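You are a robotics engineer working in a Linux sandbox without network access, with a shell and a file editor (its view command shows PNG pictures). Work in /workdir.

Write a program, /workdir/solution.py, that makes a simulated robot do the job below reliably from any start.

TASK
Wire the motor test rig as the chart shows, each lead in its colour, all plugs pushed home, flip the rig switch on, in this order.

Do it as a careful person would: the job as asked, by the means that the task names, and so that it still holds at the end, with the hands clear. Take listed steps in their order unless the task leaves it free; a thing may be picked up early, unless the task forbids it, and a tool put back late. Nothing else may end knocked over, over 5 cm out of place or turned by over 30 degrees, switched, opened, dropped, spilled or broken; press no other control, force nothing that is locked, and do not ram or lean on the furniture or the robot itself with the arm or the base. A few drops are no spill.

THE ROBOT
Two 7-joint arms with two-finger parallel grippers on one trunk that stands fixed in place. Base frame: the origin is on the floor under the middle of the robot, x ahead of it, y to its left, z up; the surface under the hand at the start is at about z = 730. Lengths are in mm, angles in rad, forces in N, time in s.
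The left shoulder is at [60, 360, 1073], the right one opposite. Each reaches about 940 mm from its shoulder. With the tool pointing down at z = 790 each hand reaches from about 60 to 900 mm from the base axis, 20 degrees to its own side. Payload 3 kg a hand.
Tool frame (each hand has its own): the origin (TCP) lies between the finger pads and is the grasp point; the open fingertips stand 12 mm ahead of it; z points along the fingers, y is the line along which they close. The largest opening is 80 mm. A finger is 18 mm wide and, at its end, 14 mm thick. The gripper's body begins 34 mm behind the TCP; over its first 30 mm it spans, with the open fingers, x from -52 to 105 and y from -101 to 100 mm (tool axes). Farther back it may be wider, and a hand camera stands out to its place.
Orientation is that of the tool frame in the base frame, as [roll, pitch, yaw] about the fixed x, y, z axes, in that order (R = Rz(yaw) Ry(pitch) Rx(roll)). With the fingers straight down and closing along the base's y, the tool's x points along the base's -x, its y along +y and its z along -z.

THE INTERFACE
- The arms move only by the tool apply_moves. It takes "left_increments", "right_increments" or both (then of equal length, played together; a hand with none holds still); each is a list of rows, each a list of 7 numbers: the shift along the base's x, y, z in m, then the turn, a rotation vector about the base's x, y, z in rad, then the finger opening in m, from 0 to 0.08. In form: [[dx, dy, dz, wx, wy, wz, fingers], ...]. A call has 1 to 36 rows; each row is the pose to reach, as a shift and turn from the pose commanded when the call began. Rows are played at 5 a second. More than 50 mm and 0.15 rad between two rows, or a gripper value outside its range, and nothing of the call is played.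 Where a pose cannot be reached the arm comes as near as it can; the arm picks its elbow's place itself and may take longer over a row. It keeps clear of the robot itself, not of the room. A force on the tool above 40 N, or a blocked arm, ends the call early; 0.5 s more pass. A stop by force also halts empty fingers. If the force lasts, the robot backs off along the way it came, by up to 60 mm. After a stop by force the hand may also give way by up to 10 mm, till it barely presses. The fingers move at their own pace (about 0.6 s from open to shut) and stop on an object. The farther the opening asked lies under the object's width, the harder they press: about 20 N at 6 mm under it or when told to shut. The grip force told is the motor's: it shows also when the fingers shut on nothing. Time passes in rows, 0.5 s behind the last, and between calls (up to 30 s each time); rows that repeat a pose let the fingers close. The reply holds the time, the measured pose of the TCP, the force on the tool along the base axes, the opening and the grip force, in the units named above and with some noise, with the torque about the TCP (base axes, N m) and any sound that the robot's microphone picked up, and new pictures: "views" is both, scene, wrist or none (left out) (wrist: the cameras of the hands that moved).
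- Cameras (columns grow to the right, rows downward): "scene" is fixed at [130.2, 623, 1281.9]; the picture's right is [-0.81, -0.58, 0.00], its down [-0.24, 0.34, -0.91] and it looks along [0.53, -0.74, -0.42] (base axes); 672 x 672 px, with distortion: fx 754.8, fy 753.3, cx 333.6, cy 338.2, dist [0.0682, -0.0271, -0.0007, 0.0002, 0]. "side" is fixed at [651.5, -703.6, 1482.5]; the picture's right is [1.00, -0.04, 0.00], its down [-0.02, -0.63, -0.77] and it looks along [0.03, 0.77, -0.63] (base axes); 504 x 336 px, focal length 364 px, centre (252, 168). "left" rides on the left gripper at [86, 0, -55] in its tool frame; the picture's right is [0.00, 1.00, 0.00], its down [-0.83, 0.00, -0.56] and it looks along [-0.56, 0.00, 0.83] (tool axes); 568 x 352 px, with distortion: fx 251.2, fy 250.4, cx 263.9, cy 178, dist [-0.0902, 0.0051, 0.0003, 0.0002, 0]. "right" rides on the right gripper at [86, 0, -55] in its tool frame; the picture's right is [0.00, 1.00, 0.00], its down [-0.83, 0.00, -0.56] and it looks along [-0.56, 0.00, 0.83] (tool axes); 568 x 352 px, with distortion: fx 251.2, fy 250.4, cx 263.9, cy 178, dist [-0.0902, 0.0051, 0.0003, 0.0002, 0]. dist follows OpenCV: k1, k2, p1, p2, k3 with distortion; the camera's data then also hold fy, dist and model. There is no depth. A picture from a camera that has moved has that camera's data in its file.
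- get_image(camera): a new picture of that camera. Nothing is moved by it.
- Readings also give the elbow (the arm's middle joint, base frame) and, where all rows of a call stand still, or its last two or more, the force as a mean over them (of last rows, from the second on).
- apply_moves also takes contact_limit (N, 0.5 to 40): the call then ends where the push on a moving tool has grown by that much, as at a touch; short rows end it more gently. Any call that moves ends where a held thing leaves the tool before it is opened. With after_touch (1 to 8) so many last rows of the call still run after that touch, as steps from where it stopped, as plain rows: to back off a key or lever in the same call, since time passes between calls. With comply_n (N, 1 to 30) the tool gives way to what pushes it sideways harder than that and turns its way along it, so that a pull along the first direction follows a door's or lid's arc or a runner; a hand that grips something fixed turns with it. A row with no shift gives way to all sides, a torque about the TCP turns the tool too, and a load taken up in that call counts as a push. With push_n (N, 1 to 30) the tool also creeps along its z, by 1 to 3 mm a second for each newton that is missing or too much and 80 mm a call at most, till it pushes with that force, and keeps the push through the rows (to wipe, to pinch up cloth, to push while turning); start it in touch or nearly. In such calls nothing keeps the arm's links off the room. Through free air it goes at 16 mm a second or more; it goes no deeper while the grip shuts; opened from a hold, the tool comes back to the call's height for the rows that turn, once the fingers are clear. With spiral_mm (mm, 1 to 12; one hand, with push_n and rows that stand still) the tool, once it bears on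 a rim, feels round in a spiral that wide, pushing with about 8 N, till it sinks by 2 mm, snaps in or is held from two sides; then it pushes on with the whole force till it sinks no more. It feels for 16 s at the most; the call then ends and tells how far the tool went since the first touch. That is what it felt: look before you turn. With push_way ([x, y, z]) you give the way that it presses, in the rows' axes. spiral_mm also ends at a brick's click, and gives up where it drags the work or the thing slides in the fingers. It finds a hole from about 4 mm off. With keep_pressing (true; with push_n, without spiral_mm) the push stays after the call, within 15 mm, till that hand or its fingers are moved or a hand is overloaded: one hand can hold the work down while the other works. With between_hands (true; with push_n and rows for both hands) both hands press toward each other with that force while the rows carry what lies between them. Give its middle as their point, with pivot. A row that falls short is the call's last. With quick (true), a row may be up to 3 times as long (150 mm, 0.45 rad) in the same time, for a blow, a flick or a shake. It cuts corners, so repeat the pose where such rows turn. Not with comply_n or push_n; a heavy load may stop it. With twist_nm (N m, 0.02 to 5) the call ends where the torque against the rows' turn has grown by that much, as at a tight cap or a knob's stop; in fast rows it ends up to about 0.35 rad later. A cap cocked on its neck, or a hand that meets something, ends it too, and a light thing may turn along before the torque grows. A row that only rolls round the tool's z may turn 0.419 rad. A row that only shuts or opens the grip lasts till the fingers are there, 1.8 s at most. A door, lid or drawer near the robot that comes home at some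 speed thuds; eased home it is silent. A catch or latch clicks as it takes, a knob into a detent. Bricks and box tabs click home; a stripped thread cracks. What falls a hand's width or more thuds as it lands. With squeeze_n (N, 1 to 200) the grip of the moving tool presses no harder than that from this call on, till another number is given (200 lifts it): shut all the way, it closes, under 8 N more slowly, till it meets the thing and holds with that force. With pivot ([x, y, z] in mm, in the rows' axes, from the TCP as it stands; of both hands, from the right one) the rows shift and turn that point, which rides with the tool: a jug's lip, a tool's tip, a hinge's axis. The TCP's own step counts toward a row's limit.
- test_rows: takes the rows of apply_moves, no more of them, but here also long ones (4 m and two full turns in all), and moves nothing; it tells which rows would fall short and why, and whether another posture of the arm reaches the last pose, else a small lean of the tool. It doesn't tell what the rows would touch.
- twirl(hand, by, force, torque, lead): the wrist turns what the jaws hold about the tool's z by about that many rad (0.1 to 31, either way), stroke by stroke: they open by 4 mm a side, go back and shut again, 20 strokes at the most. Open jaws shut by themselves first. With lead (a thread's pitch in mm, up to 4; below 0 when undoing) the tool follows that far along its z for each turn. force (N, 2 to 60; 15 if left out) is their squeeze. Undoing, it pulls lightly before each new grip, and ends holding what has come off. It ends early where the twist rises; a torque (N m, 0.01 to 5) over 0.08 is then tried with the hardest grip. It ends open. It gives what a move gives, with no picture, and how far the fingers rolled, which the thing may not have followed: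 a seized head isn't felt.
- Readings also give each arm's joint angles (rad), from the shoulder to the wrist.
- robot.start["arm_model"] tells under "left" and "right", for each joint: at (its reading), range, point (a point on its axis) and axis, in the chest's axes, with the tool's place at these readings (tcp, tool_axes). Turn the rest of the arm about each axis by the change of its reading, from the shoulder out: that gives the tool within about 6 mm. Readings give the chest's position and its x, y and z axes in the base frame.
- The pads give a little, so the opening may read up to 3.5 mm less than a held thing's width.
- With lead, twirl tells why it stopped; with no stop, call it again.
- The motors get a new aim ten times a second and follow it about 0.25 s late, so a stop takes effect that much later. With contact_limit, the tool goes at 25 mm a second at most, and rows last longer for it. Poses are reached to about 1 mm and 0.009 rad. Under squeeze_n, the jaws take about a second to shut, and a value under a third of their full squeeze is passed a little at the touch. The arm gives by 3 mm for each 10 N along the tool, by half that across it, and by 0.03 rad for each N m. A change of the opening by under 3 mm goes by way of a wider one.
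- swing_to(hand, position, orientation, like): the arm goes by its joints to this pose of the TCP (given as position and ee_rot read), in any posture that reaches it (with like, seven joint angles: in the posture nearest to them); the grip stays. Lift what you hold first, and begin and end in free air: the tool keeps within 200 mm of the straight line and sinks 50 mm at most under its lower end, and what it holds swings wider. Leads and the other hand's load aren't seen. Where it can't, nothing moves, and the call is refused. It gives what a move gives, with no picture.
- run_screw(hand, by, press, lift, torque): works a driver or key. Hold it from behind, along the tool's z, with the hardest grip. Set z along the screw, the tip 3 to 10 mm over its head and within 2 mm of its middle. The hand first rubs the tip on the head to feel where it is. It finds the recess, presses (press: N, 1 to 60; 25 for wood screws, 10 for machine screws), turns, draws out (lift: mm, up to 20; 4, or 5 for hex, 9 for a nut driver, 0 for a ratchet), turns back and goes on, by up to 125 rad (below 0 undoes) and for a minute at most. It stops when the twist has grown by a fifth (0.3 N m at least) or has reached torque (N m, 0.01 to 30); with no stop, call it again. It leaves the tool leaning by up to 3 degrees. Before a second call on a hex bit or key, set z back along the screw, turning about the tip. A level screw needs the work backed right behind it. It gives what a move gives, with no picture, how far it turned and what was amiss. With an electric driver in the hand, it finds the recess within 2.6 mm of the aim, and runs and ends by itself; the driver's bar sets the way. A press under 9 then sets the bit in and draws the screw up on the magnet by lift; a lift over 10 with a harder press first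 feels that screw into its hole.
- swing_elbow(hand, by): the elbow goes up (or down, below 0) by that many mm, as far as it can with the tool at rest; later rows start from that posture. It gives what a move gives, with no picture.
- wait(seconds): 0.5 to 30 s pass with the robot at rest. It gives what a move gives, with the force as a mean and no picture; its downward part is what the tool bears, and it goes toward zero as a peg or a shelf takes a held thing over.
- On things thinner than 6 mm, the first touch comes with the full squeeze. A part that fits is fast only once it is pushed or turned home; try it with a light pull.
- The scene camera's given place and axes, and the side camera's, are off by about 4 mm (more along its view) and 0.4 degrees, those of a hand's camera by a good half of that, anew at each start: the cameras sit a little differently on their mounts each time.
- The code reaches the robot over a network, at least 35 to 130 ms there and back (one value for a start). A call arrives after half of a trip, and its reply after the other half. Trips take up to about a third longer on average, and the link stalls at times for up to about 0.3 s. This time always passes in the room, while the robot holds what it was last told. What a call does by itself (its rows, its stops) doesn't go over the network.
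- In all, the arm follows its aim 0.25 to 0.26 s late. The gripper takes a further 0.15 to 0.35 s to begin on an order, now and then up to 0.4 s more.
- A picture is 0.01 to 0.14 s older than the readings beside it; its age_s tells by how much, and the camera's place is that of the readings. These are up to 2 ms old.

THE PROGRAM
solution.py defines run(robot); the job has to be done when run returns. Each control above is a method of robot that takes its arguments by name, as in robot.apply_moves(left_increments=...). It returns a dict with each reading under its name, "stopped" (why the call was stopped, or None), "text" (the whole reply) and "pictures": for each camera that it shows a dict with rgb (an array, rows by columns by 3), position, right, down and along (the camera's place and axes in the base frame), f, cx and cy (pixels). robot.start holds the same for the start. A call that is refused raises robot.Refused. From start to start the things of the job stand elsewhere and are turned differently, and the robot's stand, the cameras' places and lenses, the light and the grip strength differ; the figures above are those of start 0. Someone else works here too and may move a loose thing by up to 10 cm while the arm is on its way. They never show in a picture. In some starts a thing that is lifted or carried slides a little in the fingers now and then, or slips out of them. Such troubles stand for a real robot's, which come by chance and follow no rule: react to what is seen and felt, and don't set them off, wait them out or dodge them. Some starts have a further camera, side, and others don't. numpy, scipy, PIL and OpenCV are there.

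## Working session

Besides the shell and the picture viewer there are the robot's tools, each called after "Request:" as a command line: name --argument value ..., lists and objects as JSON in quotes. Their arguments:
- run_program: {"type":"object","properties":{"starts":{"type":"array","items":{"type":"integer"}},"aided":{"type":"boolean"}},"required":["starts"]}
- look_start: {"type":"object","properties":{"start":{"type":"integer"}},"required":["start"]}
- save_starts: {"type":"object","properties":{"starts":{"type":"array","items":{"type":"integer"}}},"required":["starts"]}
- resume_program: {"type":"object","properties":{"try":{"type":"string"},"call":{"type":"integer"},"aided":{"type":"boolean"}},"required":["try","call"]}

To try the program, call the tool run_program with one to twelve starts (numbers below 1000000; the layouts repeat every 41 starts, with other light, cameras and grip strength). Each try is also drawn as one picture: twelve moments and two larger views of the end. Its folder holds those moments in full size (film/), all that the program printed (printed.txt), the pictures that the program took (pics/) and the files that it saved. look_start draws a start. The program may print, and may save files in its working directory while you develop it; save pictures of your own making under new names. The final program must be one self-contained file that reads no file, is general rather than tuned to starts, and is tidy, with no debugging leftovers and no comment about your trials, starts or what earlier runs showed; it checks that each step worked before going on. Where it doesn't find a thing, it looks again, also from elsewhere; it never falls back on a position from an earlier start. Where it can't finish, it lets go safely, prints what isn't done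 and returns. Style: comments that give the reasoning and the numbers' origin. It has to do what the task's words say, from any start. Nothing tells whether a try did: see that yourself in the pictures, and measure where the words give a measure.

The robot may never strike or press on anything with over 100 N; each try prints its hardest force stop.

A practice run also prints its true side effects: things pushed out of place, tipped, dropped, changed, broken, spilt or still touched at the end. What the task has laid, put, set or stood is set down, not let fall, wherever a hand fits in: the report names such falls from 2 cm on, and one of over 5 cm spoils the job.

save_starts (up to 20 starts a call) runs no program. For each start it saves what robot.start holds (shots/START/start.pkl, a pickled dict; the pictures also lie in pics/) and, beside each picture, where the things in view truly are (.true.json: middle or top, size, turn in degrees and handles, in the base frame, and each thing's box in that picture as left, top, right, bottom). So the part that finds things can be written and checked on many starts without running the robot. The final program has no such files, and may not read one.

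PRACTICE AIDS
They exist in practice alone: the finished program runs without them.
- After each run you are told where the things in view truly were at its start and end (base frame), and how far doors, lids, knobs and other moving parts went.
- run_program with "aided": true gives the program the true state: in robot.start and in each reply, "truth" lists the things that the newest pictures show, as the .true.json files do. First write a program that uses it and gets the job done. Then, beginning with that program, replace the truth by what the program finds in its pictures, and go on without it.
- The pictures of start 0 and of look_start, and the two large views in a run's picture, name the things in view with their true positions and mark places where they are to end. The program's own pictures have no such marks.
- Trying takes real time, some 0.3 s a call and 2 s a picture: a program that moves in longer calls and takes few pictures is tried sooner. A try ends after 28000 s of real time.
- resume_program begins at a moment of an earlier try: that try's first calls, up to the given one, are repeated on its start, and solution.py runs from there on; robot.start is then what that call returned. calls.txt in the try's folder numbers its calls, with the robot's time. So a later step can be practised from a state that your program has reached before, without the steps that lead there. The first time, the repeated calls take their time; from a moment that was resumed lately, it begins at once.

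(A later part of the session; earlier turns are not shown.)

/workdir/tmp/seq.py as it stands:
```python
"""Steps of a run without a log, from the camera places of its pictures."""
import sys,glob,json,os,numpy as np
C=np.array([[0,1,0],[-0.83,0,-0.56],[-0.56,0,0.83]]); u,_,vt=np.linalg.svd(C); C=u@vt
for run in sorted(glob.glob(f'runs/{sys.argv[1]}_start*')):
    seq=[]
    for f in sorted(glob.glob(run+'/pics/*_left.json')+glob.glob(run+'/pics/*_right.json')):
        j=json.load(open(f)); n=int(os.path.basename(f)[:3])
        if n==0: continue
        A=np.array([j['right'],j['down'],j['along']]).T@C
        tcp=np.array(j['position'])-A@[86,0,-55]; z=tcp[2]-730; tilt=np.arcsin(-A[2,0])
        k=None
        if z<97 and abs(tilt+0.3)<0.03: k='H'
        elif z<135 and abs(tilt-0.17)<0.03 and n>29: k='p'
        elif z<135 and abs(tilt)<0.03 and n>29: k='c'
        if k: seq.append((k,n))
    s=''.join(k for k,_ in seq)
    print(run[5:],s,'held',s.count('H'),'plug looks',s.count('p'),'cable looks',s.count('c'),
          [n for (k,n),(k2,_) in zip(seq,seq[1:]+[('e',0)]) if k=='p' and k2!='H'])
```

Request:
run_program --starts '[102,103,104,105,106,107,108,109,110,111,112,113]' --aided false

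```text
start 102: the program ran to its end; ended at 1285 s after 454 calls; force stops 0; side effects: none; picture: runs/025_start102/film.png
truly, at the start (base frame, mm): red test lead middle [522.0, 245.0, 746.0]; red test plug middle [619.0, 233.0, 736.0], turned 78.0 degrees; red test plug middle [607.0, 211.0, 736.0], turned 158.0 degrees; black test lead middle [580.0, 254.0, 741.0]; black test plug middle [673.0, 269.0, 736.0], turned 92.0 degrees; black test plug middle [678.0, 237.0, 736.0], turned 85.0 degrees; green test lead middle [563.0, 161.0, 733.0]; green test plug middle [662.0, 151.0, 736.0], turned 75.0 degrees; green test plug middle [645.0, 108.0, 736.0], turned 69.0 degrees; yellow test lead middle [591.0, 48.0, 733.0]; yellow test plug middle [686.0, 72.0, 736.0], turned 91.0 degrees; yellow test plug middle [686.0, 26.0, 736.0], turned 91.0 degrees; blue test lead middle [590.0, -135.0, 733.0]; blue test plug middle [674.0, -85.0, 736.0], turned 107.0 degrees; blue test plug middle [688.0, -129.0, 736.0], turned 107.0 degrees; rig switch middle [770.0, 207.0, 813.0], slid to 0.0 (shut 0.0, open 10.0)
truly, at the end (base frame, mm): red test lead middle [623.0, 169.0, 759.0]; red test plug middle [712.0, 220.0, 783.0], turned 90.0 degrees; red test plug middle [712.0, 121.0, 783.0], turned 90.0 degrees; black test lead middle [623.0, 138.0, 763.0]; black test plug middle [712.0, 184.0, 783.0], turned 90.0 degrees; black test plug middle [712.0, 85.0, 783.0], turned 90.0 degrees; green test lead middle [623.0, -72.0, 759.0]; green test plug middle [712.0, -27.0, 783.0], turned 90.0 degrees; green test plug middle [713.0, -122.0, 783.0], turned 90.0 degrees; yellow test lead middle [627.0, -19.0, 759.0]; yellow test plug middle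 [712.0, 45.0, 783.0], turned 90.0 degrees; yellow test plug middle [713.0, -86.0, 783.0], turned 90.0 degrees; blue test lead middle [632.0, -72.0, 759.0]; blue test plug middle [712.0, 9.0, 783.0], turned 90.0 degrees; blue test plug middle [713.0, -158.0, 783.0], turned 90.0 degrees; rig switch middle [770.0, 197.0, 813.0], slid to 10.0 (shut 0.0, open 10.0)
truly, parts that move: rig switch slides from 0 (shut) to 10 (open) mm: 0 at the start, 0 to 10 on the way, 10 at the end
Done: all five leads are wired as the chart shows, and the rig is on.

start 103: the program ran to its end; ended at 1134 s after 404 calls; force stops 1, the hardest at 40 N; side effects: none; picture: runs/025_start103/film.png
truly, at the start (base frame, mm): red test lead middle [547.0, 161.0, 733.0]; red test plug middle [608.0, 239.0, 736.0], turned 128.0 degrees; red test plug middle [636.0, 203.0, 736.0], turned 128.0 degrees; black test lead middle [477.0, 43.0, 733.0]; black test plug middle [562.0, 93.0, 736.0], turned 107.0 degrees; black test plug middle [575.0, 49.0, 736.0], turned 107.0 degrees; green test lead middle [500.0, -15.0, 733.0]; green test plug middle [596.0, 9.0, 736.0], turned 90.0 degrees; green test plug middle [596.0, -37.0, 736.0], turned 90.0 degrees; yellow test lead middle [446.0, -151.0, 733.0]; yellow test plug middle [514.0, -81.0, 736.0], turned 122.0 degrees; yellow test plug middle [539.0, -120.0, 736.0], turned 122.0 degrees; blue test lead middle [417.0, -240.0, 733.0]; blue test plug middle [490.0, -174.0, 736.0], turned 119.0 degrees; blue test plug middle [512.0, -214.0, 736.0], turned 119.0 degrees; rig switch middle [720.0, 157.0, 813.0], slid to 0.0 (shut 0.0, open 10.0)
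truly, at the end (base frame, mm): red test lead middle [573.0, 119.0, 759.0]; red test plug middle [662.0, 170.0, 783.0], turned 90.0 degrees; red test plug middle [662.0, 71.0, 783.0], turned 90.0 degrees; black test lead middle [573.0, 83.0, 760.0]; black test plug middle [662.0, 134.0, 783.0], turned 90.0 degrees; black test plug middle [662.0, 35.0, 783.0], turned 90.0 degrees; green test lead middle [573.0, -122.0, 759.0]; green test plug middle [663.0, -77.0, 783.0], turned 90.0 degrees; green test plug middle [663.0, -172.0, 783.0], turned 90.0 degrees; yellow test lead middle [575.0, -68.0, 762.0]; yellow test plug middle [662.0, -5.0, 783.0], turned 90.0 degrees; yellow test plug middle [663.0, -136.0, 783.0], turned 90.0 degrees; blue test lead middle [581.0, -125.0, 760.0]; blue test plug middle [663.0, -41.0, 783.0], turned 90.0 degrees; blue test plug middle [663.0, -208.0, 783.0], turned 90.0 degrees; rig switch middle [720.0, 147.0, 813.0], slid to 10.0 (shut 0.0, open 10.0)
truly, parts that move: rig switch slides from 0 (shut) to 10 (open) mm: 0 at the start, 0 to 10 on the way, 10 at the end
Done: all five leads are wired as the chart shows, and the rig is on.

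start 104: the program ran to its end; ended at 1080 s after 382 calls; force stops 0; side effects: none; picture: runs/025_start104/film.png
truly, at the start (base frame, mm): red test lead middle [541.0, 375.0, 733.0]; red test plug middle [639.0, 388.0, 736.0], turned 84.0 degrees; red test plug middle [634.0, 342.0, 736.0], turned 84.0 degrees; black test lead middle [414.0, 224.0, 733.0]; black test plug middle [504.0, 183.0, 736.0], turned 52.0 degrees; black test plug middle [475.0, 147.0, 736.0], turned 52.0 degrees; green test lead middle [459.0, 75.0, 733.0]; green test plug middle [550.0, 113.0, 736.0], turned 99.0 degrees; green test plug middle [558.0, 68.0, 736.0], turned 99.0 degrees; yellow test lead middle [404.0, -2.0, 733.0]; yellow test plug middle [495.0, 37.0, 736.0], turned 100.0 degrees; yellow test plug middle [502.0, -9.0, 736.0], turned 100.0 degrees; blue test lead middle [473.0, -16.0, 734.0]; blue test plug middle [559.0, 31.0, 736.0], turned 105.0 degrees; blue test plug middle [571.0, -14.0, 736.0], turned 105.0 degrees; rig switch middle [670.0, 257.0, 813.0], slid to 0.0 (shut 0.0, open 10.0)
truly, at the end (base frame, mm): red test lead middle [523.0, 219.0, 759.0]; red test plug middle [612.0, 270.0, 783.0], turned 90.0 degrees; red test plug middle [612.0, 171.0, 783.0], turned 90.0 degrees; black test lead middle [523.0, 183.0, 760.0]; black test plug middle [612.0, 234.0, 783.0], turned 90.0 degrees; black test plug middle [612.0, 135.0, 783.0], turned 90.0 degrees; green test lead middle [523.0, -23.0, 758.0]; green test plug middle [612.0, 23.0, 783.0], turned 90.0 degrees; green test plug middle [612.0, -72.0, 783.0], turned 90.0 degrees; yellow test lead middle [525.0, 31.0, 763.0]; yellow test plug middle [612.0, 95.0,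 783.0], turned 90.0 degrees; yellow test plug middle [612.0, -36.0, 783.0], turned 90.0 degrees; blue test lead middle [531.0, -19.0, 766.0]; blue test plug middle [612.0, -108.0, 783.0], turned -90.0 degrees; blue test plug middle [612.0, 59.0, 783.0], turned -90.0 degrees; rig switch middle [670.0, 247.0, 813.0], slid to 10.0 (shut 0.0, open 10.0)
truly, parts that move: rig switch slides from 0 (shut) to 10 (open) mm: 0 at the start, 0 to 10 on the way, 10 at the end
Done: all five leads are wired as the chart shows, and the rig is on.

start 105: the program ran to its end; ended at 1123 s after 405 calls; force stops 0; side effects: none; picture: runs/025_start105/film.png
truly, at the start (base frame, mm): red test lead middle [698.0, 256.0, 733.0]; red test plug middle [796.0, 269.0, 736.0], turned 84.0 degrees; red test plug middle [791.0, 223.0, 736.0], turned 84.0 degrees; black test lead middle [645.0, 114.0, 733.0]; black test plug middle [742.0, 94.0, 736.0], turned 65.0 degrees; black test plug middle [723.0, 52.0, 736.0], turned 65.0 degrees; green test lead middle [603.0, -37.0, 733.0]; green test plug middle [688.0, 11.0, 736.0], turned 106.0 degrees; green test plug middle [701.0, -33.0, 736.0], turned 106.0 degrees; yellow test lead middle [622.0, -109.0, 733.0]; yellow test plug middle [719.0, -97.0, 736.0], turned 83.0 degrees; yellow test plug middle [714.0, -143.0, 736.0], turned 83.0 degrees; blue test lead middle [509.0, -176.0, 733.0]; blue test plug middle [607.0, -181.0, 736.0], turned 74.0 degrees; blue test plug middle [595.0, -225.0, 736.0], turned 74.0 degrees; rig switch middle [820.0, 157.0, 813.0], slid to 0.0 (shut 0.0, open 10.0)
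truly, at the end (base frame, mm): red test lead middle [673.0, 118.0, 759.0]; red test plug middle [762.0, 170.0, 783.0], turned 90.0 degrees; red test plug middle [762.0, 71.0, 783.0], turned 90.0 degrees; black test lead middle [673.0, 83.0, 760.0]; black test plug middle [762.0, 134.0, 783.0], turned 91.0 degrees; black test plug middle [762.0, 35.0, 783.0], turned 90.0 degrees; green test lead middle [673.0, -122.0, 759.0]; green test plug middle [762.0, -77.0, 783.0], turned 90.0 degrees; green test plug middle [762.0, -172.0, 783.0], turned 89.0 degrees; yellow test lead middle [677.0, -68.0, 758.0]; yellow test plug middle [762.0, -5.0, 783.0], turned 90.0 degrees; yellow test plug middle [762.0, -136.0, 783.0], turned 90.0 degrees; blue test lead middle [682.0, -122.0, 759.0]; blue test plug middle [762.0, -41.0, 783.0], turned 90.0 degrees; blue test plug middle [762.0, -208.0, 783.0], turned 90.0 degrees; rig switch middle [820.0, 147.0, 813.0], slid to 10.0 (shut 0.0, open 10.0)
truly, parts that move: rig switch slides from 0 (shut) to 10 (open) mm: 0 at the start, 0 to 10 on the way, 10 at the end
Done: all five leads are wired as the chart shows, and the rig is on.

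start 106: the program ran to its end; ended at 1231 s after 439 calls; force stops 0; side effects: none; picture: runs/025_start106/film.png
truly, at the start (base frame, mm): red test lead middle [540.0, 304.0, 733.0]; red test plug middle [637.0, 285.0, 736.0], turned 65.0 degrees; red test plug middle [618.0, 244.0, 736.0], turned 65.0 degrees; black test lead middle [540.0, 166.0, 733.0]; black test plug middle [636.0, 143.0, 736.0], turned 64.0 degrees; black test plug middle [616.0, 102.0, 736.0], turned 64.0 degrees; green test lead middle [431.0, 30.0, 733.0]; green test plug middle [529.0, 20.0, 736.0], turned 72.0 degrees; green test plug middle [515.0, -23.0, 736.0], turned 71.0 degrees; yellow test lead middle [549.0, 12.0, 733.0]; yellow test plug middle [642.0, -18.0, 736.0], turned 59.0 degrees; yellow test plug middle [619.0, -57.0, 736.0], turned 59.0 degrees; blue test lead middle [502.0, -136.0, 733.0]; blue test plug middle [593.0, -101.0, 736.0], turned 97.0 degrees; blue test plug middle [599.0, -147.0, 736.0], turned 97.0 degrees; rig switch middle [720.0, 157.0, 813.0], slid to 0.0 (shut 0.0, open 10.0)
truly, at the end (base frame, mm): red test lead middle [575.0, 115.0, 761.0]; red test plug middle [662.0, 71.0, 783.0], turned -90.0 degrees; red test plug middle [662.0, 170.0, 783.0], turned -90.0 degrees; black test lead middle [573.0, 82.0, 759.0]; black test plug middle [662.0, 134.0, 783.0], turned 90.0 degrees; black test plug middle [662.0, 35.0, 783.0], turned 90.0 degrees; green test lead middle [573.0, -126.0, 763.0]; green test plug middle [663.0, -172.0, 783.0], turned -90.0 degrees; green test plug middle [662.0, -77.0, 783.0], turned -90.0 degrees; yellow test lead middle [577.0, -68.0, 758.0]; yellow test plug middle [662.0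, -5.0, 783.0], turned 90.0 degrees; yellow test plug middle [663.0, -136.0, 783.0], turned 90.0 degrees; blue test lead middle [582.0, -122.0, 758.0]; blue test plug middle [662.0, -41.0, 783.0], turned 90.0 degrees; blue test plug middle [663.0, -208.0, 783.0], turned 90.0 degrees; rig switch middle [720.0, 147.0, 813.0], slid to 10.0 (shut 0.0, open 10.0)
truly, parts that move: rig switch slides from 0 (shut) to 10 (open) mm: 0 at the start, 0 to 10 on the way, 10 at the end
Done: all five leads are wired as the chart shows, and the rig is on.

start 107: the program ran to its end; ended at 1119 s after 417 calls; force stops 0; side effects: none; picture: runs/025_start107/film.png
truly, at the start (base frame, mm): red test lead middle [589.0, 127.0, 733.0]; red test plug middle [687.0, 138.0, 736.0], turned 83.0 degrees; red test plug middle [681.0, 92.0, 736.0], turned 83.0 degrees; black test lead middle [532.0, -7.0, 733.0]; black test plug middle [622.0, 32.0, 736.0], turned 102.0 degrees; black test plug middle [631.0, -12.0, 736.0], turned 99.0 degrees; green test lead middle [546.0, -73.0, 733.0]; green test plug middle [644.0, -63.0, 736.0], turned 85.0 degrees; green test plug middle [639.0, -108.0, 736.0], turned 82.0 degrees; yellow test lead middle [584.0, -184.0, 733.0]; yellow test plug middle [673.0, -143.0, 736.0], turned 101.0 degrees; yellow test plug middle [682.0, -188.0, 736.0], turned 101.0 degrees; blue test lead middle [569.0, -257.0, 733.0]; blue test plug middle [665.0, -238.0, 736.0], turned 87.0 degrees; blue test plug middle [663.0, -284.0, 736.0], turned 87.0 degrees; rig switch middle [770.0, 107.0, 813.0], slid to 0.0 (shut 0.0, open 10.0)
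truly, at the end (base frame, mm): red test lead middle [623.0, 69.0, 759.0]; red test plug middle [712.0, 120.0, 783.0], turned 90.0 degrees; red test plug middle [712.0, 21.0, 783.0], turned 90.0 degrees; black test lead middle [623.0, 33.0, 761.0]; black test plug middle [712.0, 84.0, 783.0], turned 90.0 degrees; black test plug middle [712.0, -15.0, 783.0], turned 90.0 degrees; green test lead middle [623.0, -172.0, 759.0]; green test plug middle [712.0, -127.0, 783.0], turned 90.0 degrees; green test plug middle [712.0, -222.0, 783.0], turned 90.0 degrees; yellow test lead middle [627.0, -118.0, 758.0]; yellow test plug middle [712.0, -55.0, 783.0], turned 90.0 degrees; yellow test plug middle [712.0, -186.0, 783.0], turned 90.0 degrees; blue test lead middle [632.0, -172.0, 759.0]; blue test plug middle [712.0, -91.0, 783.0], turned 90.0 degrees; blue test plug middle [712.0, -258.0, 783.0], turned 90.0 degrees; rig switch middle [770.0, 97.0, 813.0], slid to 10.0 (shut 0.0, open 10.0)
truly, parts that move: rig switch slides from 0 (shut) to 10 (open) mm: 0 at the start, 0 to 10 on the way, 10 at the end
Done: all five leads are wired as the chart shows, and the rig is on.

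start 108: the program ran to its end; ended at 1074 s after 408 calls; force stops 1, the hardest at 40 N; side effects: none; picture: runs/025_start108/film.png
truly, at the start (base frame, mm): red test lead middle [594.0, 231.0, 733.0]; red test plug middle [692.0, 226.0, 736.0], turned 73.0 degrees; red test plug middle [679.0, 181.0, 736.0], turned 73.0 degrees; black test lead middle [514.0, 74.0, 733.0]; black test plug middle [599.0, 122.0, 736.0], turned 106.0 degrees; black test plug middle [612.0, 78.0, 736.0], turned 106.0 degrees; green test lead middle [509.0, -43.0, 733.0]; green test plug middle [581.0, 24.0, 736.0], turned 120.0 degrees; green test plug middle [604.0, -15.0, 736.0], turned 120.0 degrees; yellow test lead middle [513.0, -157.0, 733.0]; yellow test plug middle [597.0, -106.0, 736.0], turned 108.0 degrees; yellow test plug middle [611.0, -150.0, 736.0], turned 108.0 degrees; blue test lead middle [523.0, -254.0, 733.0]; blue test plug middle [608.0, -207.0, 736.0], turned 106.0 degrees; blue test plug middle [621.0, -251.0, 736.0], turned 106.0 degrees; rig switch middle [770.0, 157.0, 813.0], slid to 0.0 (shut 0.0, open 10.0)
truly, at the end (base frame, mm): red test lead middle [624.0, 118.0, 762.0]; red test plug middle [712.0, 71.0, 783.0], turned -90.0 degrees; red test plug middle [712.0, 170.0, 783.0], turned -90.0 degrees; black test lead middle [623.0, 83.0, 760.0]; black test plug middle [712.0, 134.0, 783.0], turned 89.0 degrees; black test plug middle [712.0, 35.0, 783.0], turned 90.0 degrees; green test lead middle [623.0, -123.0, 759.0]; green test plug middle [712.0, -77.0, 783.0], turned 90.0 degrees; green test plug middle [712.0, -172.0, 783.0], turned 90.0 degrees; yellow test lead middle [627.0, -69.0, 759.0]; yellow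 test plug middle [712.0, -5.0, 783.0], turned 90.0 degrees; yellow test plug middle [712.0, -136.0, 783.0], turned 90.0 degrees; blue test lead middle [633.0, -123.0, 759.0]; blue test plug middle [712.0, -41.0, 783.0], turned 90.0 degrees; blue test plug middle [712.0, -208.0, 783.0], turned 90.0 degrees; rig switch middle [770.0, 147.0, 813.0], slid to 10.0 (shut 0.0, open 10.0)
truly, parts that move: rig switch slides from 0 (shut) to 10 (open) mm: 0 at the start, 0 to 10 on the way, 10 at the end
Done: all five leads are wired as the chart shows, and the rig is on.

start 109: the program ran to its end; ended at 1173 s after 410 calls; force stops 0; side effects: none; picture: runs/025_start109/film.png
truly, at the start (base frame, mm): red test lead middle [376.0, 275.0, 733.0]; red test plug middle [474.0, 271.0, 736.0], turned 74.0 degrees; red test plug middle [461.0, 227.0, 736.0], turned 74.0 degrees; black test lead middle [400.0, 121.0, 734.0]; black test plug middle [487.0, 175.0, 736.0], turned 109.0 degrees; black test plug middle [494.0, 133.0, 736.0], turned 112.0 degrees; green test lead middle [420.0, 68.0, 734.0]; green test plug middle [511.0, 82.0, 736.0], turned 83.0 degrees; green test plug middle [519.0, 38.0, 736.0], turned 83.0 degrees; yellow test lead middle [423.0, -30.0, 733.0]; yellow test plug middle [520.0, -19.0, 736.0], turned 83.0 degrees; yellow test plug middle [515.0, -64.0, 736.0], turned 83.0 degrees; blue test lead middle [370.0, -178.0, 733.0]; blue test plug middle [468.0, -174.0, 736.0], turned 79.0 degrees; blue test plug middle [459.0, -219.0, 736.0], turned 79.0 degrees; rig switch middle [620.0, 207.0, 813.0], slid to 0.0 (shut 0.0, open 10.0)
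truly, at the end (base frame, mm): red test lead middle [473.0, 169.0, 759.0]; red test plug middle [562.0, 220.0, 783.0], turned 90.0 degrees; red test plug middle [562.0, 121.0, 783.0], turned 90.0 degrees; black test lead middle [472.0, 132.0, 761.0]; black test plug middle [562.0, 184.0, 783.0], turned 90.0 degrees; black test plug middle [562.0, 85.0, 783.0], turned 90.0 degrees; green test lead middle [473.0, -72.0, 759.0]; green test plug middle [562.0, -27.0, 783.0], turned 90.0 degrees; green test plug middle [563.0, -122.0, 783.0], turned 90.0 degrees; yellow test lead middle [477.0, -18.0, 758.0]; yellow test plug middle [562.0, 45.0, 783.0], turned 90.0 degrees; yellow test plug middle [562.0, -86.0, 783.0], turned 90.0 degrees; blue test lead middle [482.0, -73.0, 759.0]; blue test plug middle [562.0, 9.0, 783.0], turned 90.0 degrees; blue test plug middle [563.0, -158.0, 783.0], turned 90.0 degrees; rig switch middle [620.0, 197.0, 813.0], slid to 10.0 (shut 0.0, open 10.0)
truly, parts that move: rig switch slides from 0 (shut) to 10 (open) mm: 0 at the start, 0 to 10 on the way, 10 at the end
Done: all five leads are wired as the chart shows, and the rig is on.

start 110: the program ran to its end; ended at 1034 s after 380 calls; force stops 0; side effects: none; picture: runs/025_start110/film.png
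truly, at the start (base frame, mm): red test lead middle [594.0, 183.0, 733.0]; red test plug middle [676.0, 238.0, 736.0], turned 110.0 degrees; red test plug middle [691.0, 194.0, 736.0], turned 110.0 degrees; black test lead middle [568.0, 110.0, 733.0]; black test plug middle [663.0, 135.0, 736.0], turned 92.0 degrees; black test plug middle [664.0, 89.0, 736.0], turned 92.0 degrees; green test lead middle [479.0, 43.0, 733.0]; green test plug middle [574.0, 67.0, 736.0], turned 90.0 degrees; green test plug middle [575.0, 21.0, 736.0], turned 90.0 degrees; yellow test lead middle [515.0, -43.0, 733.0]; yellow test plug middle [609.0, -16.0, 736.0], turned 93.0 degrees; yellow test plug middle [611.0, -61.0, 736.0], turned 93.0 degrees; blue test lead middle [585.0, -206.0, 733.0]; blue test plug middle [662.0, -146.0, 736.0], turned 114.0 degrees; blue test plug middle [681.0, -188.0, 736.0], turned 114.0 degrees; rig switch middle [770.0, 157.0, 813.0], slid to 0.0 (shut 0.0, open 10.0)
truly, at the end (base frame, mm): red test lead middle [623.0, 118.0, 759.0]; red test plug middle [712.0, 170.0, 783.0], turned 90.0 degrees; red test plug middle [712.0, 71.0, 783.0], turned 90.0 degrees; black test lead middle [623.0, 83.0, 760.0]; black test plug middle [712.0, 134.0, 783.0], turned 90.0 degrees; black test plug middle [712.0, 35.0, 783.0], turned 90.0 degrees; green test lead middle [623.0, -127.0, 759.0]; green test plug middle [713.0, -77.0, 783.0], turned 90.0 degrees; green test plug middle [712.0, -172.0, 783.0], turned 89.0 degrees; yellow test lead middle [627.0, -68.0, 759.0]; yellow test plug middle [712.0, -5.0, 783.0], turned 90.0 degrees; yellow test plug middle [712.0, -136.0, 783.0], turned 90.0 degrees; blue test lead middle [632.0, -122.0, 758.0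]; blue test plug middle [712.0, -41.0, 783.0], turned 90.0 degrees; blue test plug middle [712.0, -208.0, 783.0], turned 90.0 degrees; rig switch middle [770.0, 147.0, 813.0], slid to 10.0 (shut 0.0, open 10.0)
truly, parts that move: rig switch slides from 0 (shut) to 10 (open) mm: 0 at the start, 0 to 10 on the way, 10 at the end
Done: all five leads are wired as the chart shows, and the rig is on.

start 111: the program ran to its end; ended at 1216 s after 432 calls; force stops 1, the hardest at 40 N; side effects: none; picture: runs/025_start111/film.png
truly, at the start (base frame, mm): red test lead middle [432.0, 162.0, 733.0]; red test plug middle [529.0, 179.0, 736.0], turned 86.0 degrees; red test plug middle [526.0, 133.0, 736.0], turned 86.0 degrees; black test lead middle [394.0, 74.0, 733.0]; black test plug middle [491.0, 90.0, 736.0], turned 86.0 degrees; black test plug middle [488.0, 45.0, 736.0], turned 86.0 degrees; green test lead middle [419.0, -59.0, 733.0]; green test plug middle [501.0, -4.0, 736.0], turned 109.0 degrees; green test plug middle [517.0, -47.0, 736.0], turned 110.0 degrees; yellow test lead middle [405.0, -91.0, 734.0]; yellow test plug middle [505.0, -91.0, 736.0], turned 78.0 degrees; yellow test plug middle [490.0, -137.0, 736.0], turned 78.0 degrees; blue test lead middle [362.0, -191.0, 733.0]; blue test plug middle [458.0, -175.0, 736.0], turned 86.0 degrees; blue test plug middle [455.0, -221.0, 736.0], turned 86.0 degrees; rig switch middle [670.0, 157.0, 813.0], slid to 0.0 (shut 0.0, open 10.0)
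truly, at the end (base frame, mm): red test lead middle [523.0, 119.0, 759.0]; red test plug middle [612.0, 170.0, 783.0], turned 90.0 degrees; red test plug middle [612.0, 71.0, 783.0], turned 90.0 degrees; black test lead middle [523.0, 84.0, 761.0]; black test plug middle [612.0, 134.0, 783.0], turned 90.0 degrees; black test plug middle [612.0, 35.0, 783.0], turned 90.0 degrees; green test lead middle [523.0, -123.0, 759.0]; green test plug middle [612.0, -77.0, 783.0], turned 90.0 degrees; green test plug middle [612.0, -172.0, 783.0], turned 90.0 degrees; yellow test lead middle [527.0, -72.0, 761.0]; yellow test plug middle [612.0, -5.0, 783.0], turned 90.0 degrees; yellow test plug middle [613.0, -136.0, 783.0], turned 90.0 degrees; blue test lead middle [532.0, -121.0, 760.0]; blue test plug middle [612.0, -41.0, 783.0], turned 90.0 degrees; blue test plug middle [613.0, -208.0, 783.0], turned 90.0 degrees; rig switch middle [670.0, 147.0, 813.0], slid to 10.0 (shut 0.0, open 10.0)
truly, parts that move: rig switch slides from 0 (shut) to 10 (open) mm: 0 at the start, 0 to 10 on the way, 10 at the end
Done: all five leads are wired as the chart shows, and the rig is on.

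start 112: the program ran to its end; ended at 1127 s after 398 calls; force stops 0; side effects: none; picture: runs/025_start112/film.png
truly, at the start (base frame, mm): red test lead middle [600.0, 372.0, 733.0]; red test plug middle [698.0, 369.0, 736.0], turned 75.0 degrees; red test plug middle [686.0, 325.0, 736.0], turned 75.0 degrees; black test lead middle [543.0, 248.0, 733.0]; black test plug middle [639.0, 228.0, 736.0], turned 65.0 degrees; black test plug middle [620.0, 186.0, 736.0], turned 65.0 degrees; green test lead middle [467.0, 99.0, 733.0]; green test plug middle [561.0, 129.0, 736.0], turned 94.0 degrees; green test plug middle [564.0, 83.0, 736.0], turned 94.0 degrees; yellow test lead middle [518.0, 11.0, 733.0]; yellow test plug middle [616.0, 16.0, 736.0], turned 79.0 degrees; yellow test plug middle [608.0, -29.0, 736.0], turned 79.0 degrees; blue test lead middle [465.0, -150.0, 733.0]; blue test plug middle [540.0, -87.0, 736.0], turned 117.0 degrees; blue test plug middle [560.0, -128.0, 736.0], turned 117.0 degrees; rig switch middle [720.0, 257.0, 813.0], slid to 0.0 (shut 0.0, open 10.0)
truly, at the end (base frame, mm): red test lead middle [573.0, 219.0, 759.0]; red test plug middle [662.0, 270.0, 783.0], turned 90.0 degrees; red test plug middle [662.0, 171.0, 783.0], turned 90.0 degrees; black test lead middle [572.0, 183.0, 761.0]; black test plug middle [662.0, 234.0, 783.0], turned 90.0 degrees; black test plug middle [662.0, 135.0, 783.0], turned 90.0 degrees; green test lead middle [573.0, -22.0, 759.0]; green test plug middle [662.0, 23.0, 783.0], turned 90.0 degrees; green test plug middle [662.0, -72.0, 783.0], turned 90.0 degrees; yellow test lead middle [577.0, 32.0, 759.0]; yellow test plug middle [662.0, 95.0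, 783.0], turned 90.0 degrees; yellow test plug middle [663.0, -36.0, 783.0], turned 90.0 degrees; blue test lead middle [582.0, -23.0, 759.0]; blue test plug middle [662.0, 59.0, 783.0], turned 90.0 degrees; blue test plug middle [662.0, -108.0, 783.0], turned 90.0 degrees; rig switch middle [720.0, 247.0, 813.0], slid to 10.0 (shut 0.0, open 10.0)
truly, parts that move: rig switch slides from 0 (shut) to 10 (open) mm: 0 at the start, 0 to 10 on the way, 10 at the end
Done: all five leads are wired as the chart shows, and the rig is on.

start 113: the program ran to its end; ended at 1148 s after 414 calls; force stops 0; side effects: none; picture: runs/025_start113/film.png
truly, at the start (base frame, mm): red test lead middle [504.0, 182.0, 733.0]; red test plug middle [600.0, 160.0, 736.0], turned 63.0 degrees; red test plug middle [579.0, 118.0, 736.0], turned 63.0 degrees; black test lead middle [569.0, -60.0, 734.0]; black test plug middle [615.0, 19.0, 736.0], turned 131.0 degrees; black test plug middle [651.0, 2.0, 736.0], turned 136.0 degrees; green test lead middle [591.0, -37.0, 736.0]; green test plug middle [683.0, -53.0, 737.0], turned -91.0 degrees; green test plug middle [643.0, -113.0, 736.0], turned -153.0 degrees; yellow test lead middle [529.0, -192.0, 734.0]; yellow test plug middle [624.0, -162.0, 736.0], turned 97.0 degrees; yellow test plug middle [623.0, -203.0, 736.0], turned 97.0 degrees; blue test lead middle [523.0, -242.0, 734.0]; blue test plug middle [617.0, -257.0, 736.0], turned 66.0 degrees; blue test plug middle [605.0, -299.0, 736.0], turned 66.0 degrees; rig switch middle [770.0, 107.0, 813.0], slid to 0.0 (shut 0.0, open 10.0)
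truly, at the end (base frame, mm): red test lead middle [623.0, 68.0, 759.0]; red test plug middle [712.0, 120.0, 783.0], turned 90.0 degrees; red test plug middle [712.0, 21.0, 783.0], turned 90.0 degrees; black test lead middle [623.0, 33.0, 761.0]; black test plug middle [712.0, 84.0, 783.0], turned 90.0 degrees; black test plug middle [712.0, -15.0, 783.0], turned 90.0 degrees; green test lead middle [623.0, -173.0, 762.0]; green test plug middle [713.0, -222.0, 783.0], turned -90.0 degrees; green test plug middle [713.0, -127.0, 783.0], turned -90.0 degrees; yellow test lead middle [625.0, -118.0, 762.0]; yellow test plug middle [712.0, -55.0, 783.0], turned 90.0 degrees; yellow test plug middle [713.0, -186.0, 783.0], turned 90.0 degrees; blue test lead middle [637.0, -174.0, 762.0]; blue test plug middle [713.0, -91.0, 783.0], turned 90.0 degrees; blue test plug middle [713.0, -258.0, 783.0], turned -138.0 degrees; rig switch middle [770.0, 97.0, 813.0], slid to 10.0 (shut 0.0, open 10.0)
truly, parts that move: rig switch slides from 0 (shut) to 10 (open) mm: 0 at the start, 0 to 10 on the way, 10 at the end
Done: all five leads are wired as the chart shows, and the rig is on.
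```

```bash
cd /workdir && md5sum solution.py tmp/final_a.py && python tmp/seq.py 025 && ls runs/025_start113 runs/025_start113/pics | head -150
```

```text
dfd52ef37c61dcd18a622f654e28e28d  solution.py
dfd52ef37c61dcd18a622f654e28e28d  tmp/final_a.py
025_start102 cpHpHcpHpHcpHpHccpHpHccpHpH held 10 plug looks 10 cable looks 7 []
025_start103 cpHpHcpHpHccpHpHcpHpHcpHpH held 10 plug looks 10 cable looks 6 []
025_start104 cpHpHcpHpHcpHpHpHcpHpHcpHpH held 11 plug looks 11 cable looks 5 []
025_start105 ccpHpHcpHpHcpHpHcpHpHcpHpH held 10 plug looks 10 cable looks 6 []
025_start106 cpHpHcpHpHcpHpHccpHpHcpHpH held 10 plug looks 10 cable looks 6 []
025_start107 cpHpHpHcpHpHcpHpHcpHpHcpHpH held 11 plug looks 11 cable looks 5 []
025_start108 cpHpHcpHpHpHpHcpHpHcpHpH held 10 plug looks 10 cable looks 4 []
025_start109 pHpHpHpHcpHpHcpHpHccpHpH held 10 plug looks 10 cable looks 4 []
025_start110 cpHpHcpHpHcpHpHcpHpHcpHpH held 10 plug looks 10 cable looks 5 []
025_start111 cpHpHcpHpHcpHpHccpHpHcpHpH held 10 plug looks 10 cable looks 6 []
025_start112 ccpHpHcpHpHcpHpHcpHpHcpHpH held 10 plug looks 10 cable looks 6 []
025_start113 cpHpHcpHpHccpHpHcpHpHcpHpH held 10 plug looks 10 cable looks 6 []
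runs/025_start113:
calls.txt
film
film.png
pics
printed.txt
solution.py

runs/025_start113/pics:
000_left.json
000_left.png
000_right.json
000_right.png
000_scene.json
000_scene.png
000_side.json
000_side.png
004_left.json
004_left.png
005_left.json
005_left.png
007_left.json
007_left.png
008_left.json
008_left.png
010_left.json
010_left.png
011_left.json
011_left.png
014_right.json
014_right.png
015_right.json
015_right.png
017_right.json
017_right.png
018_right.json
018_right.png
019_right.json
019_right.png
021_right.json
021_right.png
022_right.json
022_right.png
023_right.json
023_right.png
025_right.json
025_right.png
026_right.json
026_right.png
027_right.json
027_right.png
029_right.json
029_right.png
030_right.json
030_right.png
033_left.json
033_left.png
034_left.json
034_left.png
036_left.json
036_left.png
044_left.json
044_left.png
063_left.json
063_left.png
064_left.json
064_left.png
065_left.json
065_left.png
066_left.json
066_left.png
076_left.json
076_left.png
091_left.json
091_left.png
092_left.json
092_left.png
093_left.json
093_left.png
094_left.json
094_left.png
104_left.json
104_left.png
117_left.json
117_left.png
118_left.json
118_left.png
120_left.json
120_left.png
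121_left.json
121_left.png
123_right.json
123_right.png
124_right.json
124_right.png
126_right.json
126_right.png
127_right.json
127_right.png
128_right.json
128_right.png
129_right.json
129_right.png
132_left.json
132_left.png
149_left.json
149_left.png
151_left.json
151_left.png
152_left.json
152_left.png
153_left.json
153_left.png
162_left.json
162_left.png
175_left.json
175_left.png
176_left.json
176_left.png
177_left.json
177_left.png
178_left.json
178_left.png
187_left.json
187_left.png
200_left.json
200_left.png
201_left.json
201_left.png
202_left.json
202_left.png
203_left.json
203_left.png
205_right.json
205_right.png
207_right.json
207_right.png
208_right.json
208_right.png
209_right.json
209_right.png
210_right.json
210_right.png
211_right.json
211_right.png
214_left.json
214_left.png
229_left.json
229_left.png
230_left.json
```

```bash
cd /workdir && cat runs/025_start113/printed.txt; tail -30 runs/025_start113/calls.txt; cat tmp/seq.py
```

```text
Done: all five leads are wired as the chart shows, and the rig is on.
385 1078.5 s apply_moves
386 1080.1 s apply_moves
387 1083.7 s apply_moves
388 1088.5 s apply_moves
389 1090.2 s apply_moves
390 1091.7 s apply_moves
391 1092.7 s apply_moves
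392 1093.7 s apply_moves
393 1098.8 s apply_moves
394 1100.4 s apply_moves
395 1101.8 s apply_moves
396 1103.3 s apply_moves
397 1104.9 s apply_moves
398 1106.9 s apply_moves
399 1109.2 s apply_moves
400 1114.0 s apply_moves
401 1116.4 s apply_moves
402 1118.0 s apply_moves
403 1119.6 s apply_moves
404 1121.2 s apply_moves
405 1126.3 s apply_moves
406 1128.5 s apply_moves
407 1132.3 s apply_moves
408 1133.6 s apply_moves
409 1135.7 s apply_moves
410 1140.0 s apply_moves
411 1141.3 s apply_moves
412 1143.1 s apply_moves
413 1144.5 s apply_moves
414 1148.3 s apply_moves
"""Steps of a run without a log, from the camera places of its pictures."""
import sys,glob,json,os,numpy as np
C=np.array([[0,1,0],[-0.83,0,-0.56],[-0.56,0,0.83]]); u,_,vt=np.linalg.svd(C); C=u@vt
for run in sorted(glob.glob(f'runs/{sys.argv[1]}_start*')):
    seq=[]
    for f in sorted(glob.glob(run+'/pics/*_left.json')+glob.glob(run+'/pics/*_right.json')):
        j=json.load(open(f)); n=int(os.path.basename(f)[:3])
        if n==0: continue
        A=np.array([j['right'],j['down'],j['along']]).T@C
        tcp=np.array(j['position'])-A@[86,0,-55]; z=tcp[2]-730; tilt=np.arcsin(-A[2,0])
        k=None
        if z<97 and abs(tilt+0.3)<0.03: k='H'
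        elif z<135 and abs(tilt-0.17)<0.03 and n>29: k='p'
        elif z<135 and abs(tilt)<0.03 and n>29: k='c'
        if k: seq.append((k,n))
    s=''.join(k for k,_ in seq)
    print(run[5:],s,'held',s.count('H'),'plug looks',s.count('p'),'cable looks',s.count('c'),
          [n for (k,n),(k2,_) in zip(seq,seq[1:]+[('e',0)]) if k=='p' and k2!='H'])
```

View /workdir/runs/025_start113/film.png

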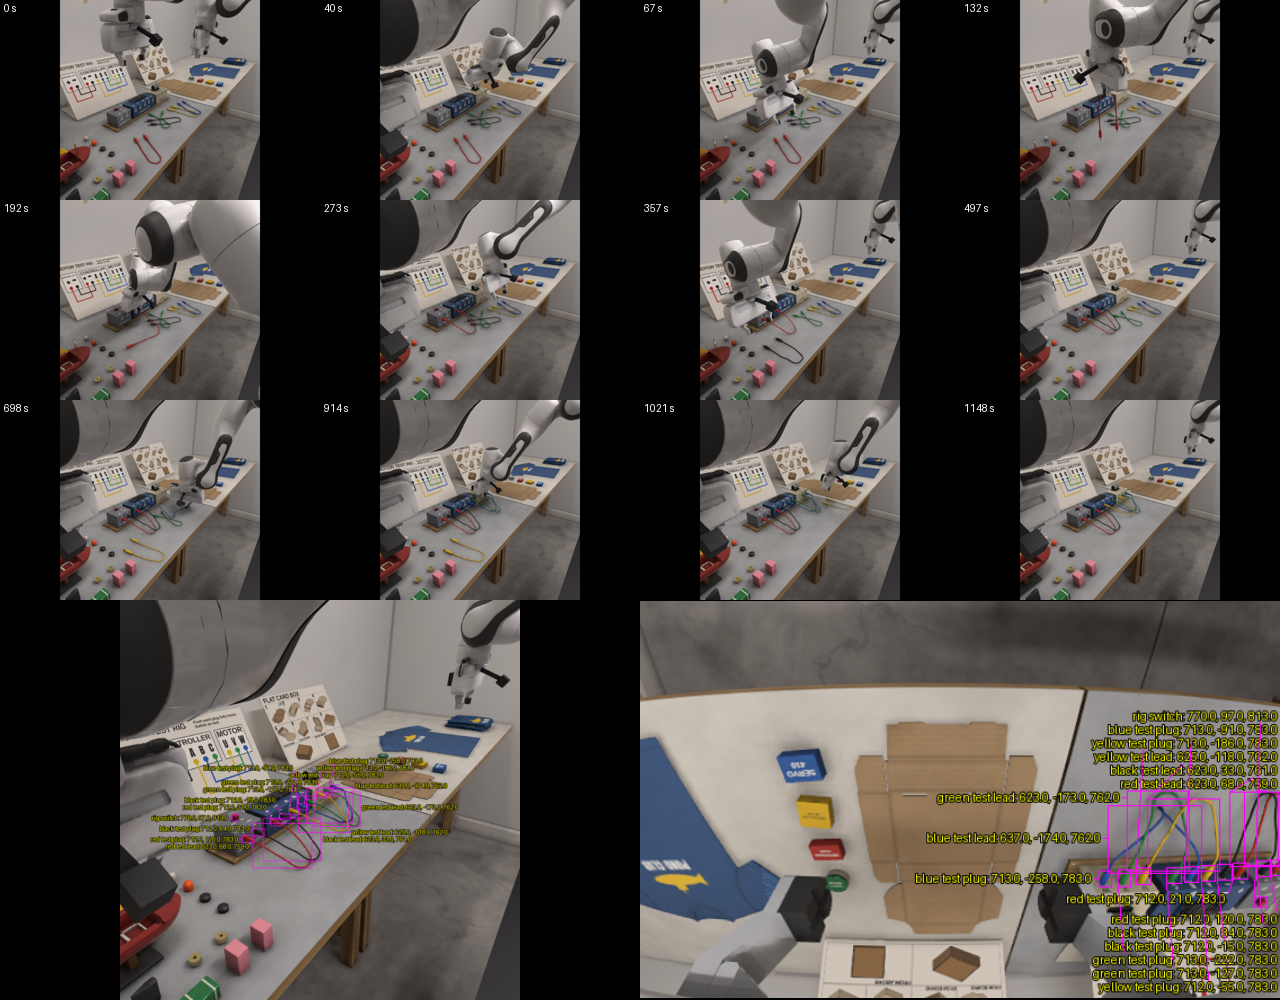

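```bash
cd /workdir && ls runs/025_start113/pics/*.png | tail -22; ls runs/025_start113/film
```

```text
runs/025_start113/pics/385_right.png
runs/025_start113/pics/386_right.png
runs/025_start113/pics/388_left.png
runs/025_start113/pics/389_left.png
runs/025_start113/pics/390_left.png
runs/025_start113/pics/392_right.png
runs/025_start113/pics/406_right.png
runs/025_start113/pics/407_right.png
runs/025_start113/pics/408_right.png
runs/025_start113/pics/409_right.png
runs/025_start113/pics/417_right.png
runs/025_start113/pics/429_right.png
runs/025_start113/pics/430_right.png
runs/025_start113/pics/431_right.png
runs/025_start113/pics/432_right.png
runs/025_start113/pics/440_right.png
runs/025_start113/pics/453_right.png
runs/025_start113/pics/454_right.png
runs/025_start113/pics/455_right.png
runs/025_start113/pics/456_right.png
runs/025_start113/pics/459_left.png
runs/025_start113/pics/466_left.png
00_0s.png
01_40s.png
02_67s.png
03_132s.png
04_192s.png
05_273s.png
06_357s.png
07_497s.png
08_698s.png
09_914s.png
10_1021s.png
11_1148s.png
```

```bash
cd /workdir && python -c "
from PIL import Image
fs=['453_right','454_right','455_right','456_right']
ims=[Image.open(f'runs/025_start113/pics/{f}.png').convert('RGB').resize((852,528),Image.LANCZOS) for f in fs]
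o=Image.new('RGB',(1704,1056))
for i,m in enumerate(ims): o.paste(m,((i%2)*852,(i//2)*528))
o.save('tmp/chk113.png')
"
```

```text
(no output)
```

View /workdir/tmp/chk113.png

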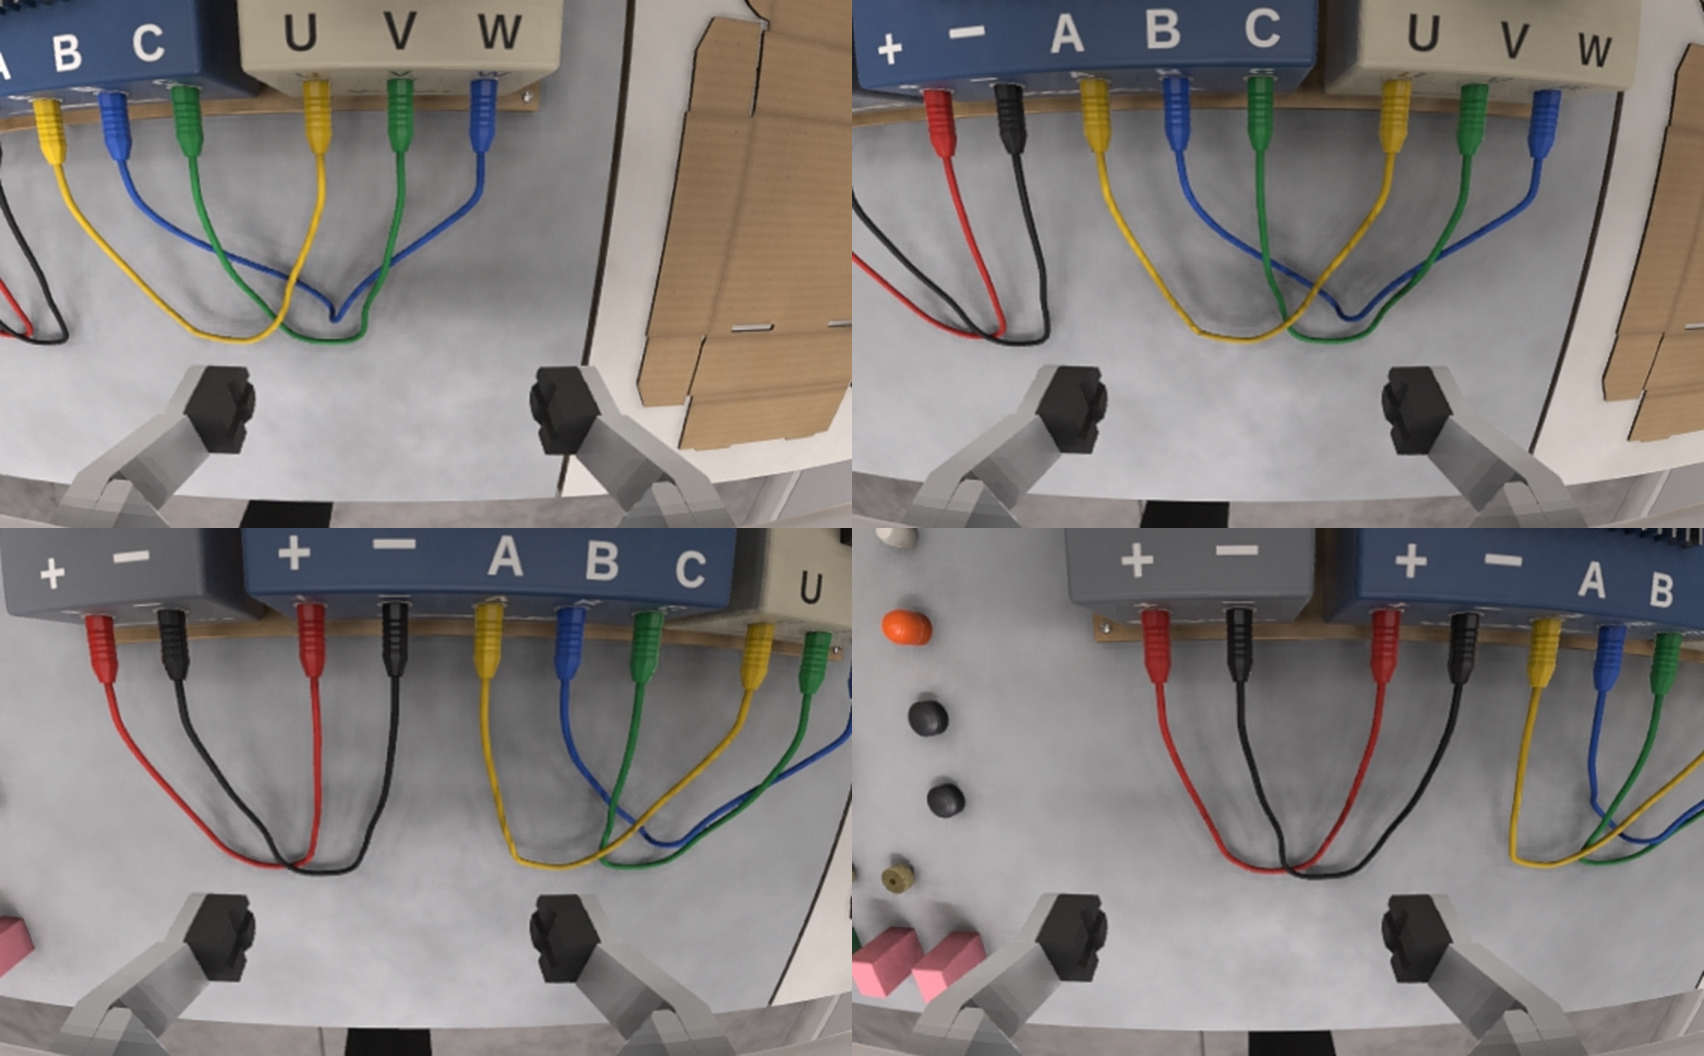

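```bash
cd /workdir && python -c "
from PIL import Image
a=Image.open('runs/025_start113/pics/000_scene.png').convert('RGB').crop((0,150,340,400)).resize((1020,750),Image.LANCZOS)
b=Image.open('runs/025_start113/pics/466_left.png').convert('RGB').resize((852,528),Image.LANCZOS)
o=Image.new('RGB',(1872,750)); o.paste(a,(0,0)); o.paste(b,(1020,0)); o.save('tmp/chart113.png')
"; cmp solution.py runs/025_start113/solution.py && echo same; python -m py_compile solution.py && echo compiles; grep -nE "open\(|pickle|imwrite|np\.load|np\.save|truth" solution.py; wc -l solution.py; python tmp/seq.py 022
```

```text
same
compiles
1717 solution.py
022_start100 pHpHcpHpHcpHpHcpHpHcpHpH held 10 plug looks 10 cable looks 4 []
022_start101 cpHpHcpHpHcpHpHcpHpHcpHpH held 10 plug looks 10 cable looks 5 []
022_start40 pHpHcpHpHcpHpHcpHpHcpHpH held 10 plug looks 10 cable looks 4 []
022_start91 cpHpHcpHpHcpHpHcpHpHcpHpH held 10 plug looks 10 cable looks 5 []
022_start92 cpHpHcpHpHccpHpHcpHpHcpHpH held 10 plug looks 10 cable looks 6 []
022_start93 cpHpHcpHpHcpHpHcpHpHcpHpH held 10 plug looks 10 cable looks 5 []
022_start94 ccpHpHcpHpHcpHpHpHccpHpHcpHpH held 11 plug looks 11 cable looks 7 []
022_start95 cpHpHccpHpHcpHpHccpHpHcpHpH held 10 plug looks 10 cable looks 7 []
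022_start96 pHpHcpHpHcpHpHccpHpHcpHpH held 10 plug looks 10 cable looks 5 []
022_start97 cpHpHcpHpHcpHpHcpHpHcpHpH held 10 plug looks 10 cable looks 5 []
022_start98 pHpHccpHpHcpHpHcpHpHcpHpH held 10 plug looks 10 cable looks 5 []
022_start99 pHpHcpHpHcpHpHcpHpHcpHpH held 10 plug looks 10 cable looks 4 []
```

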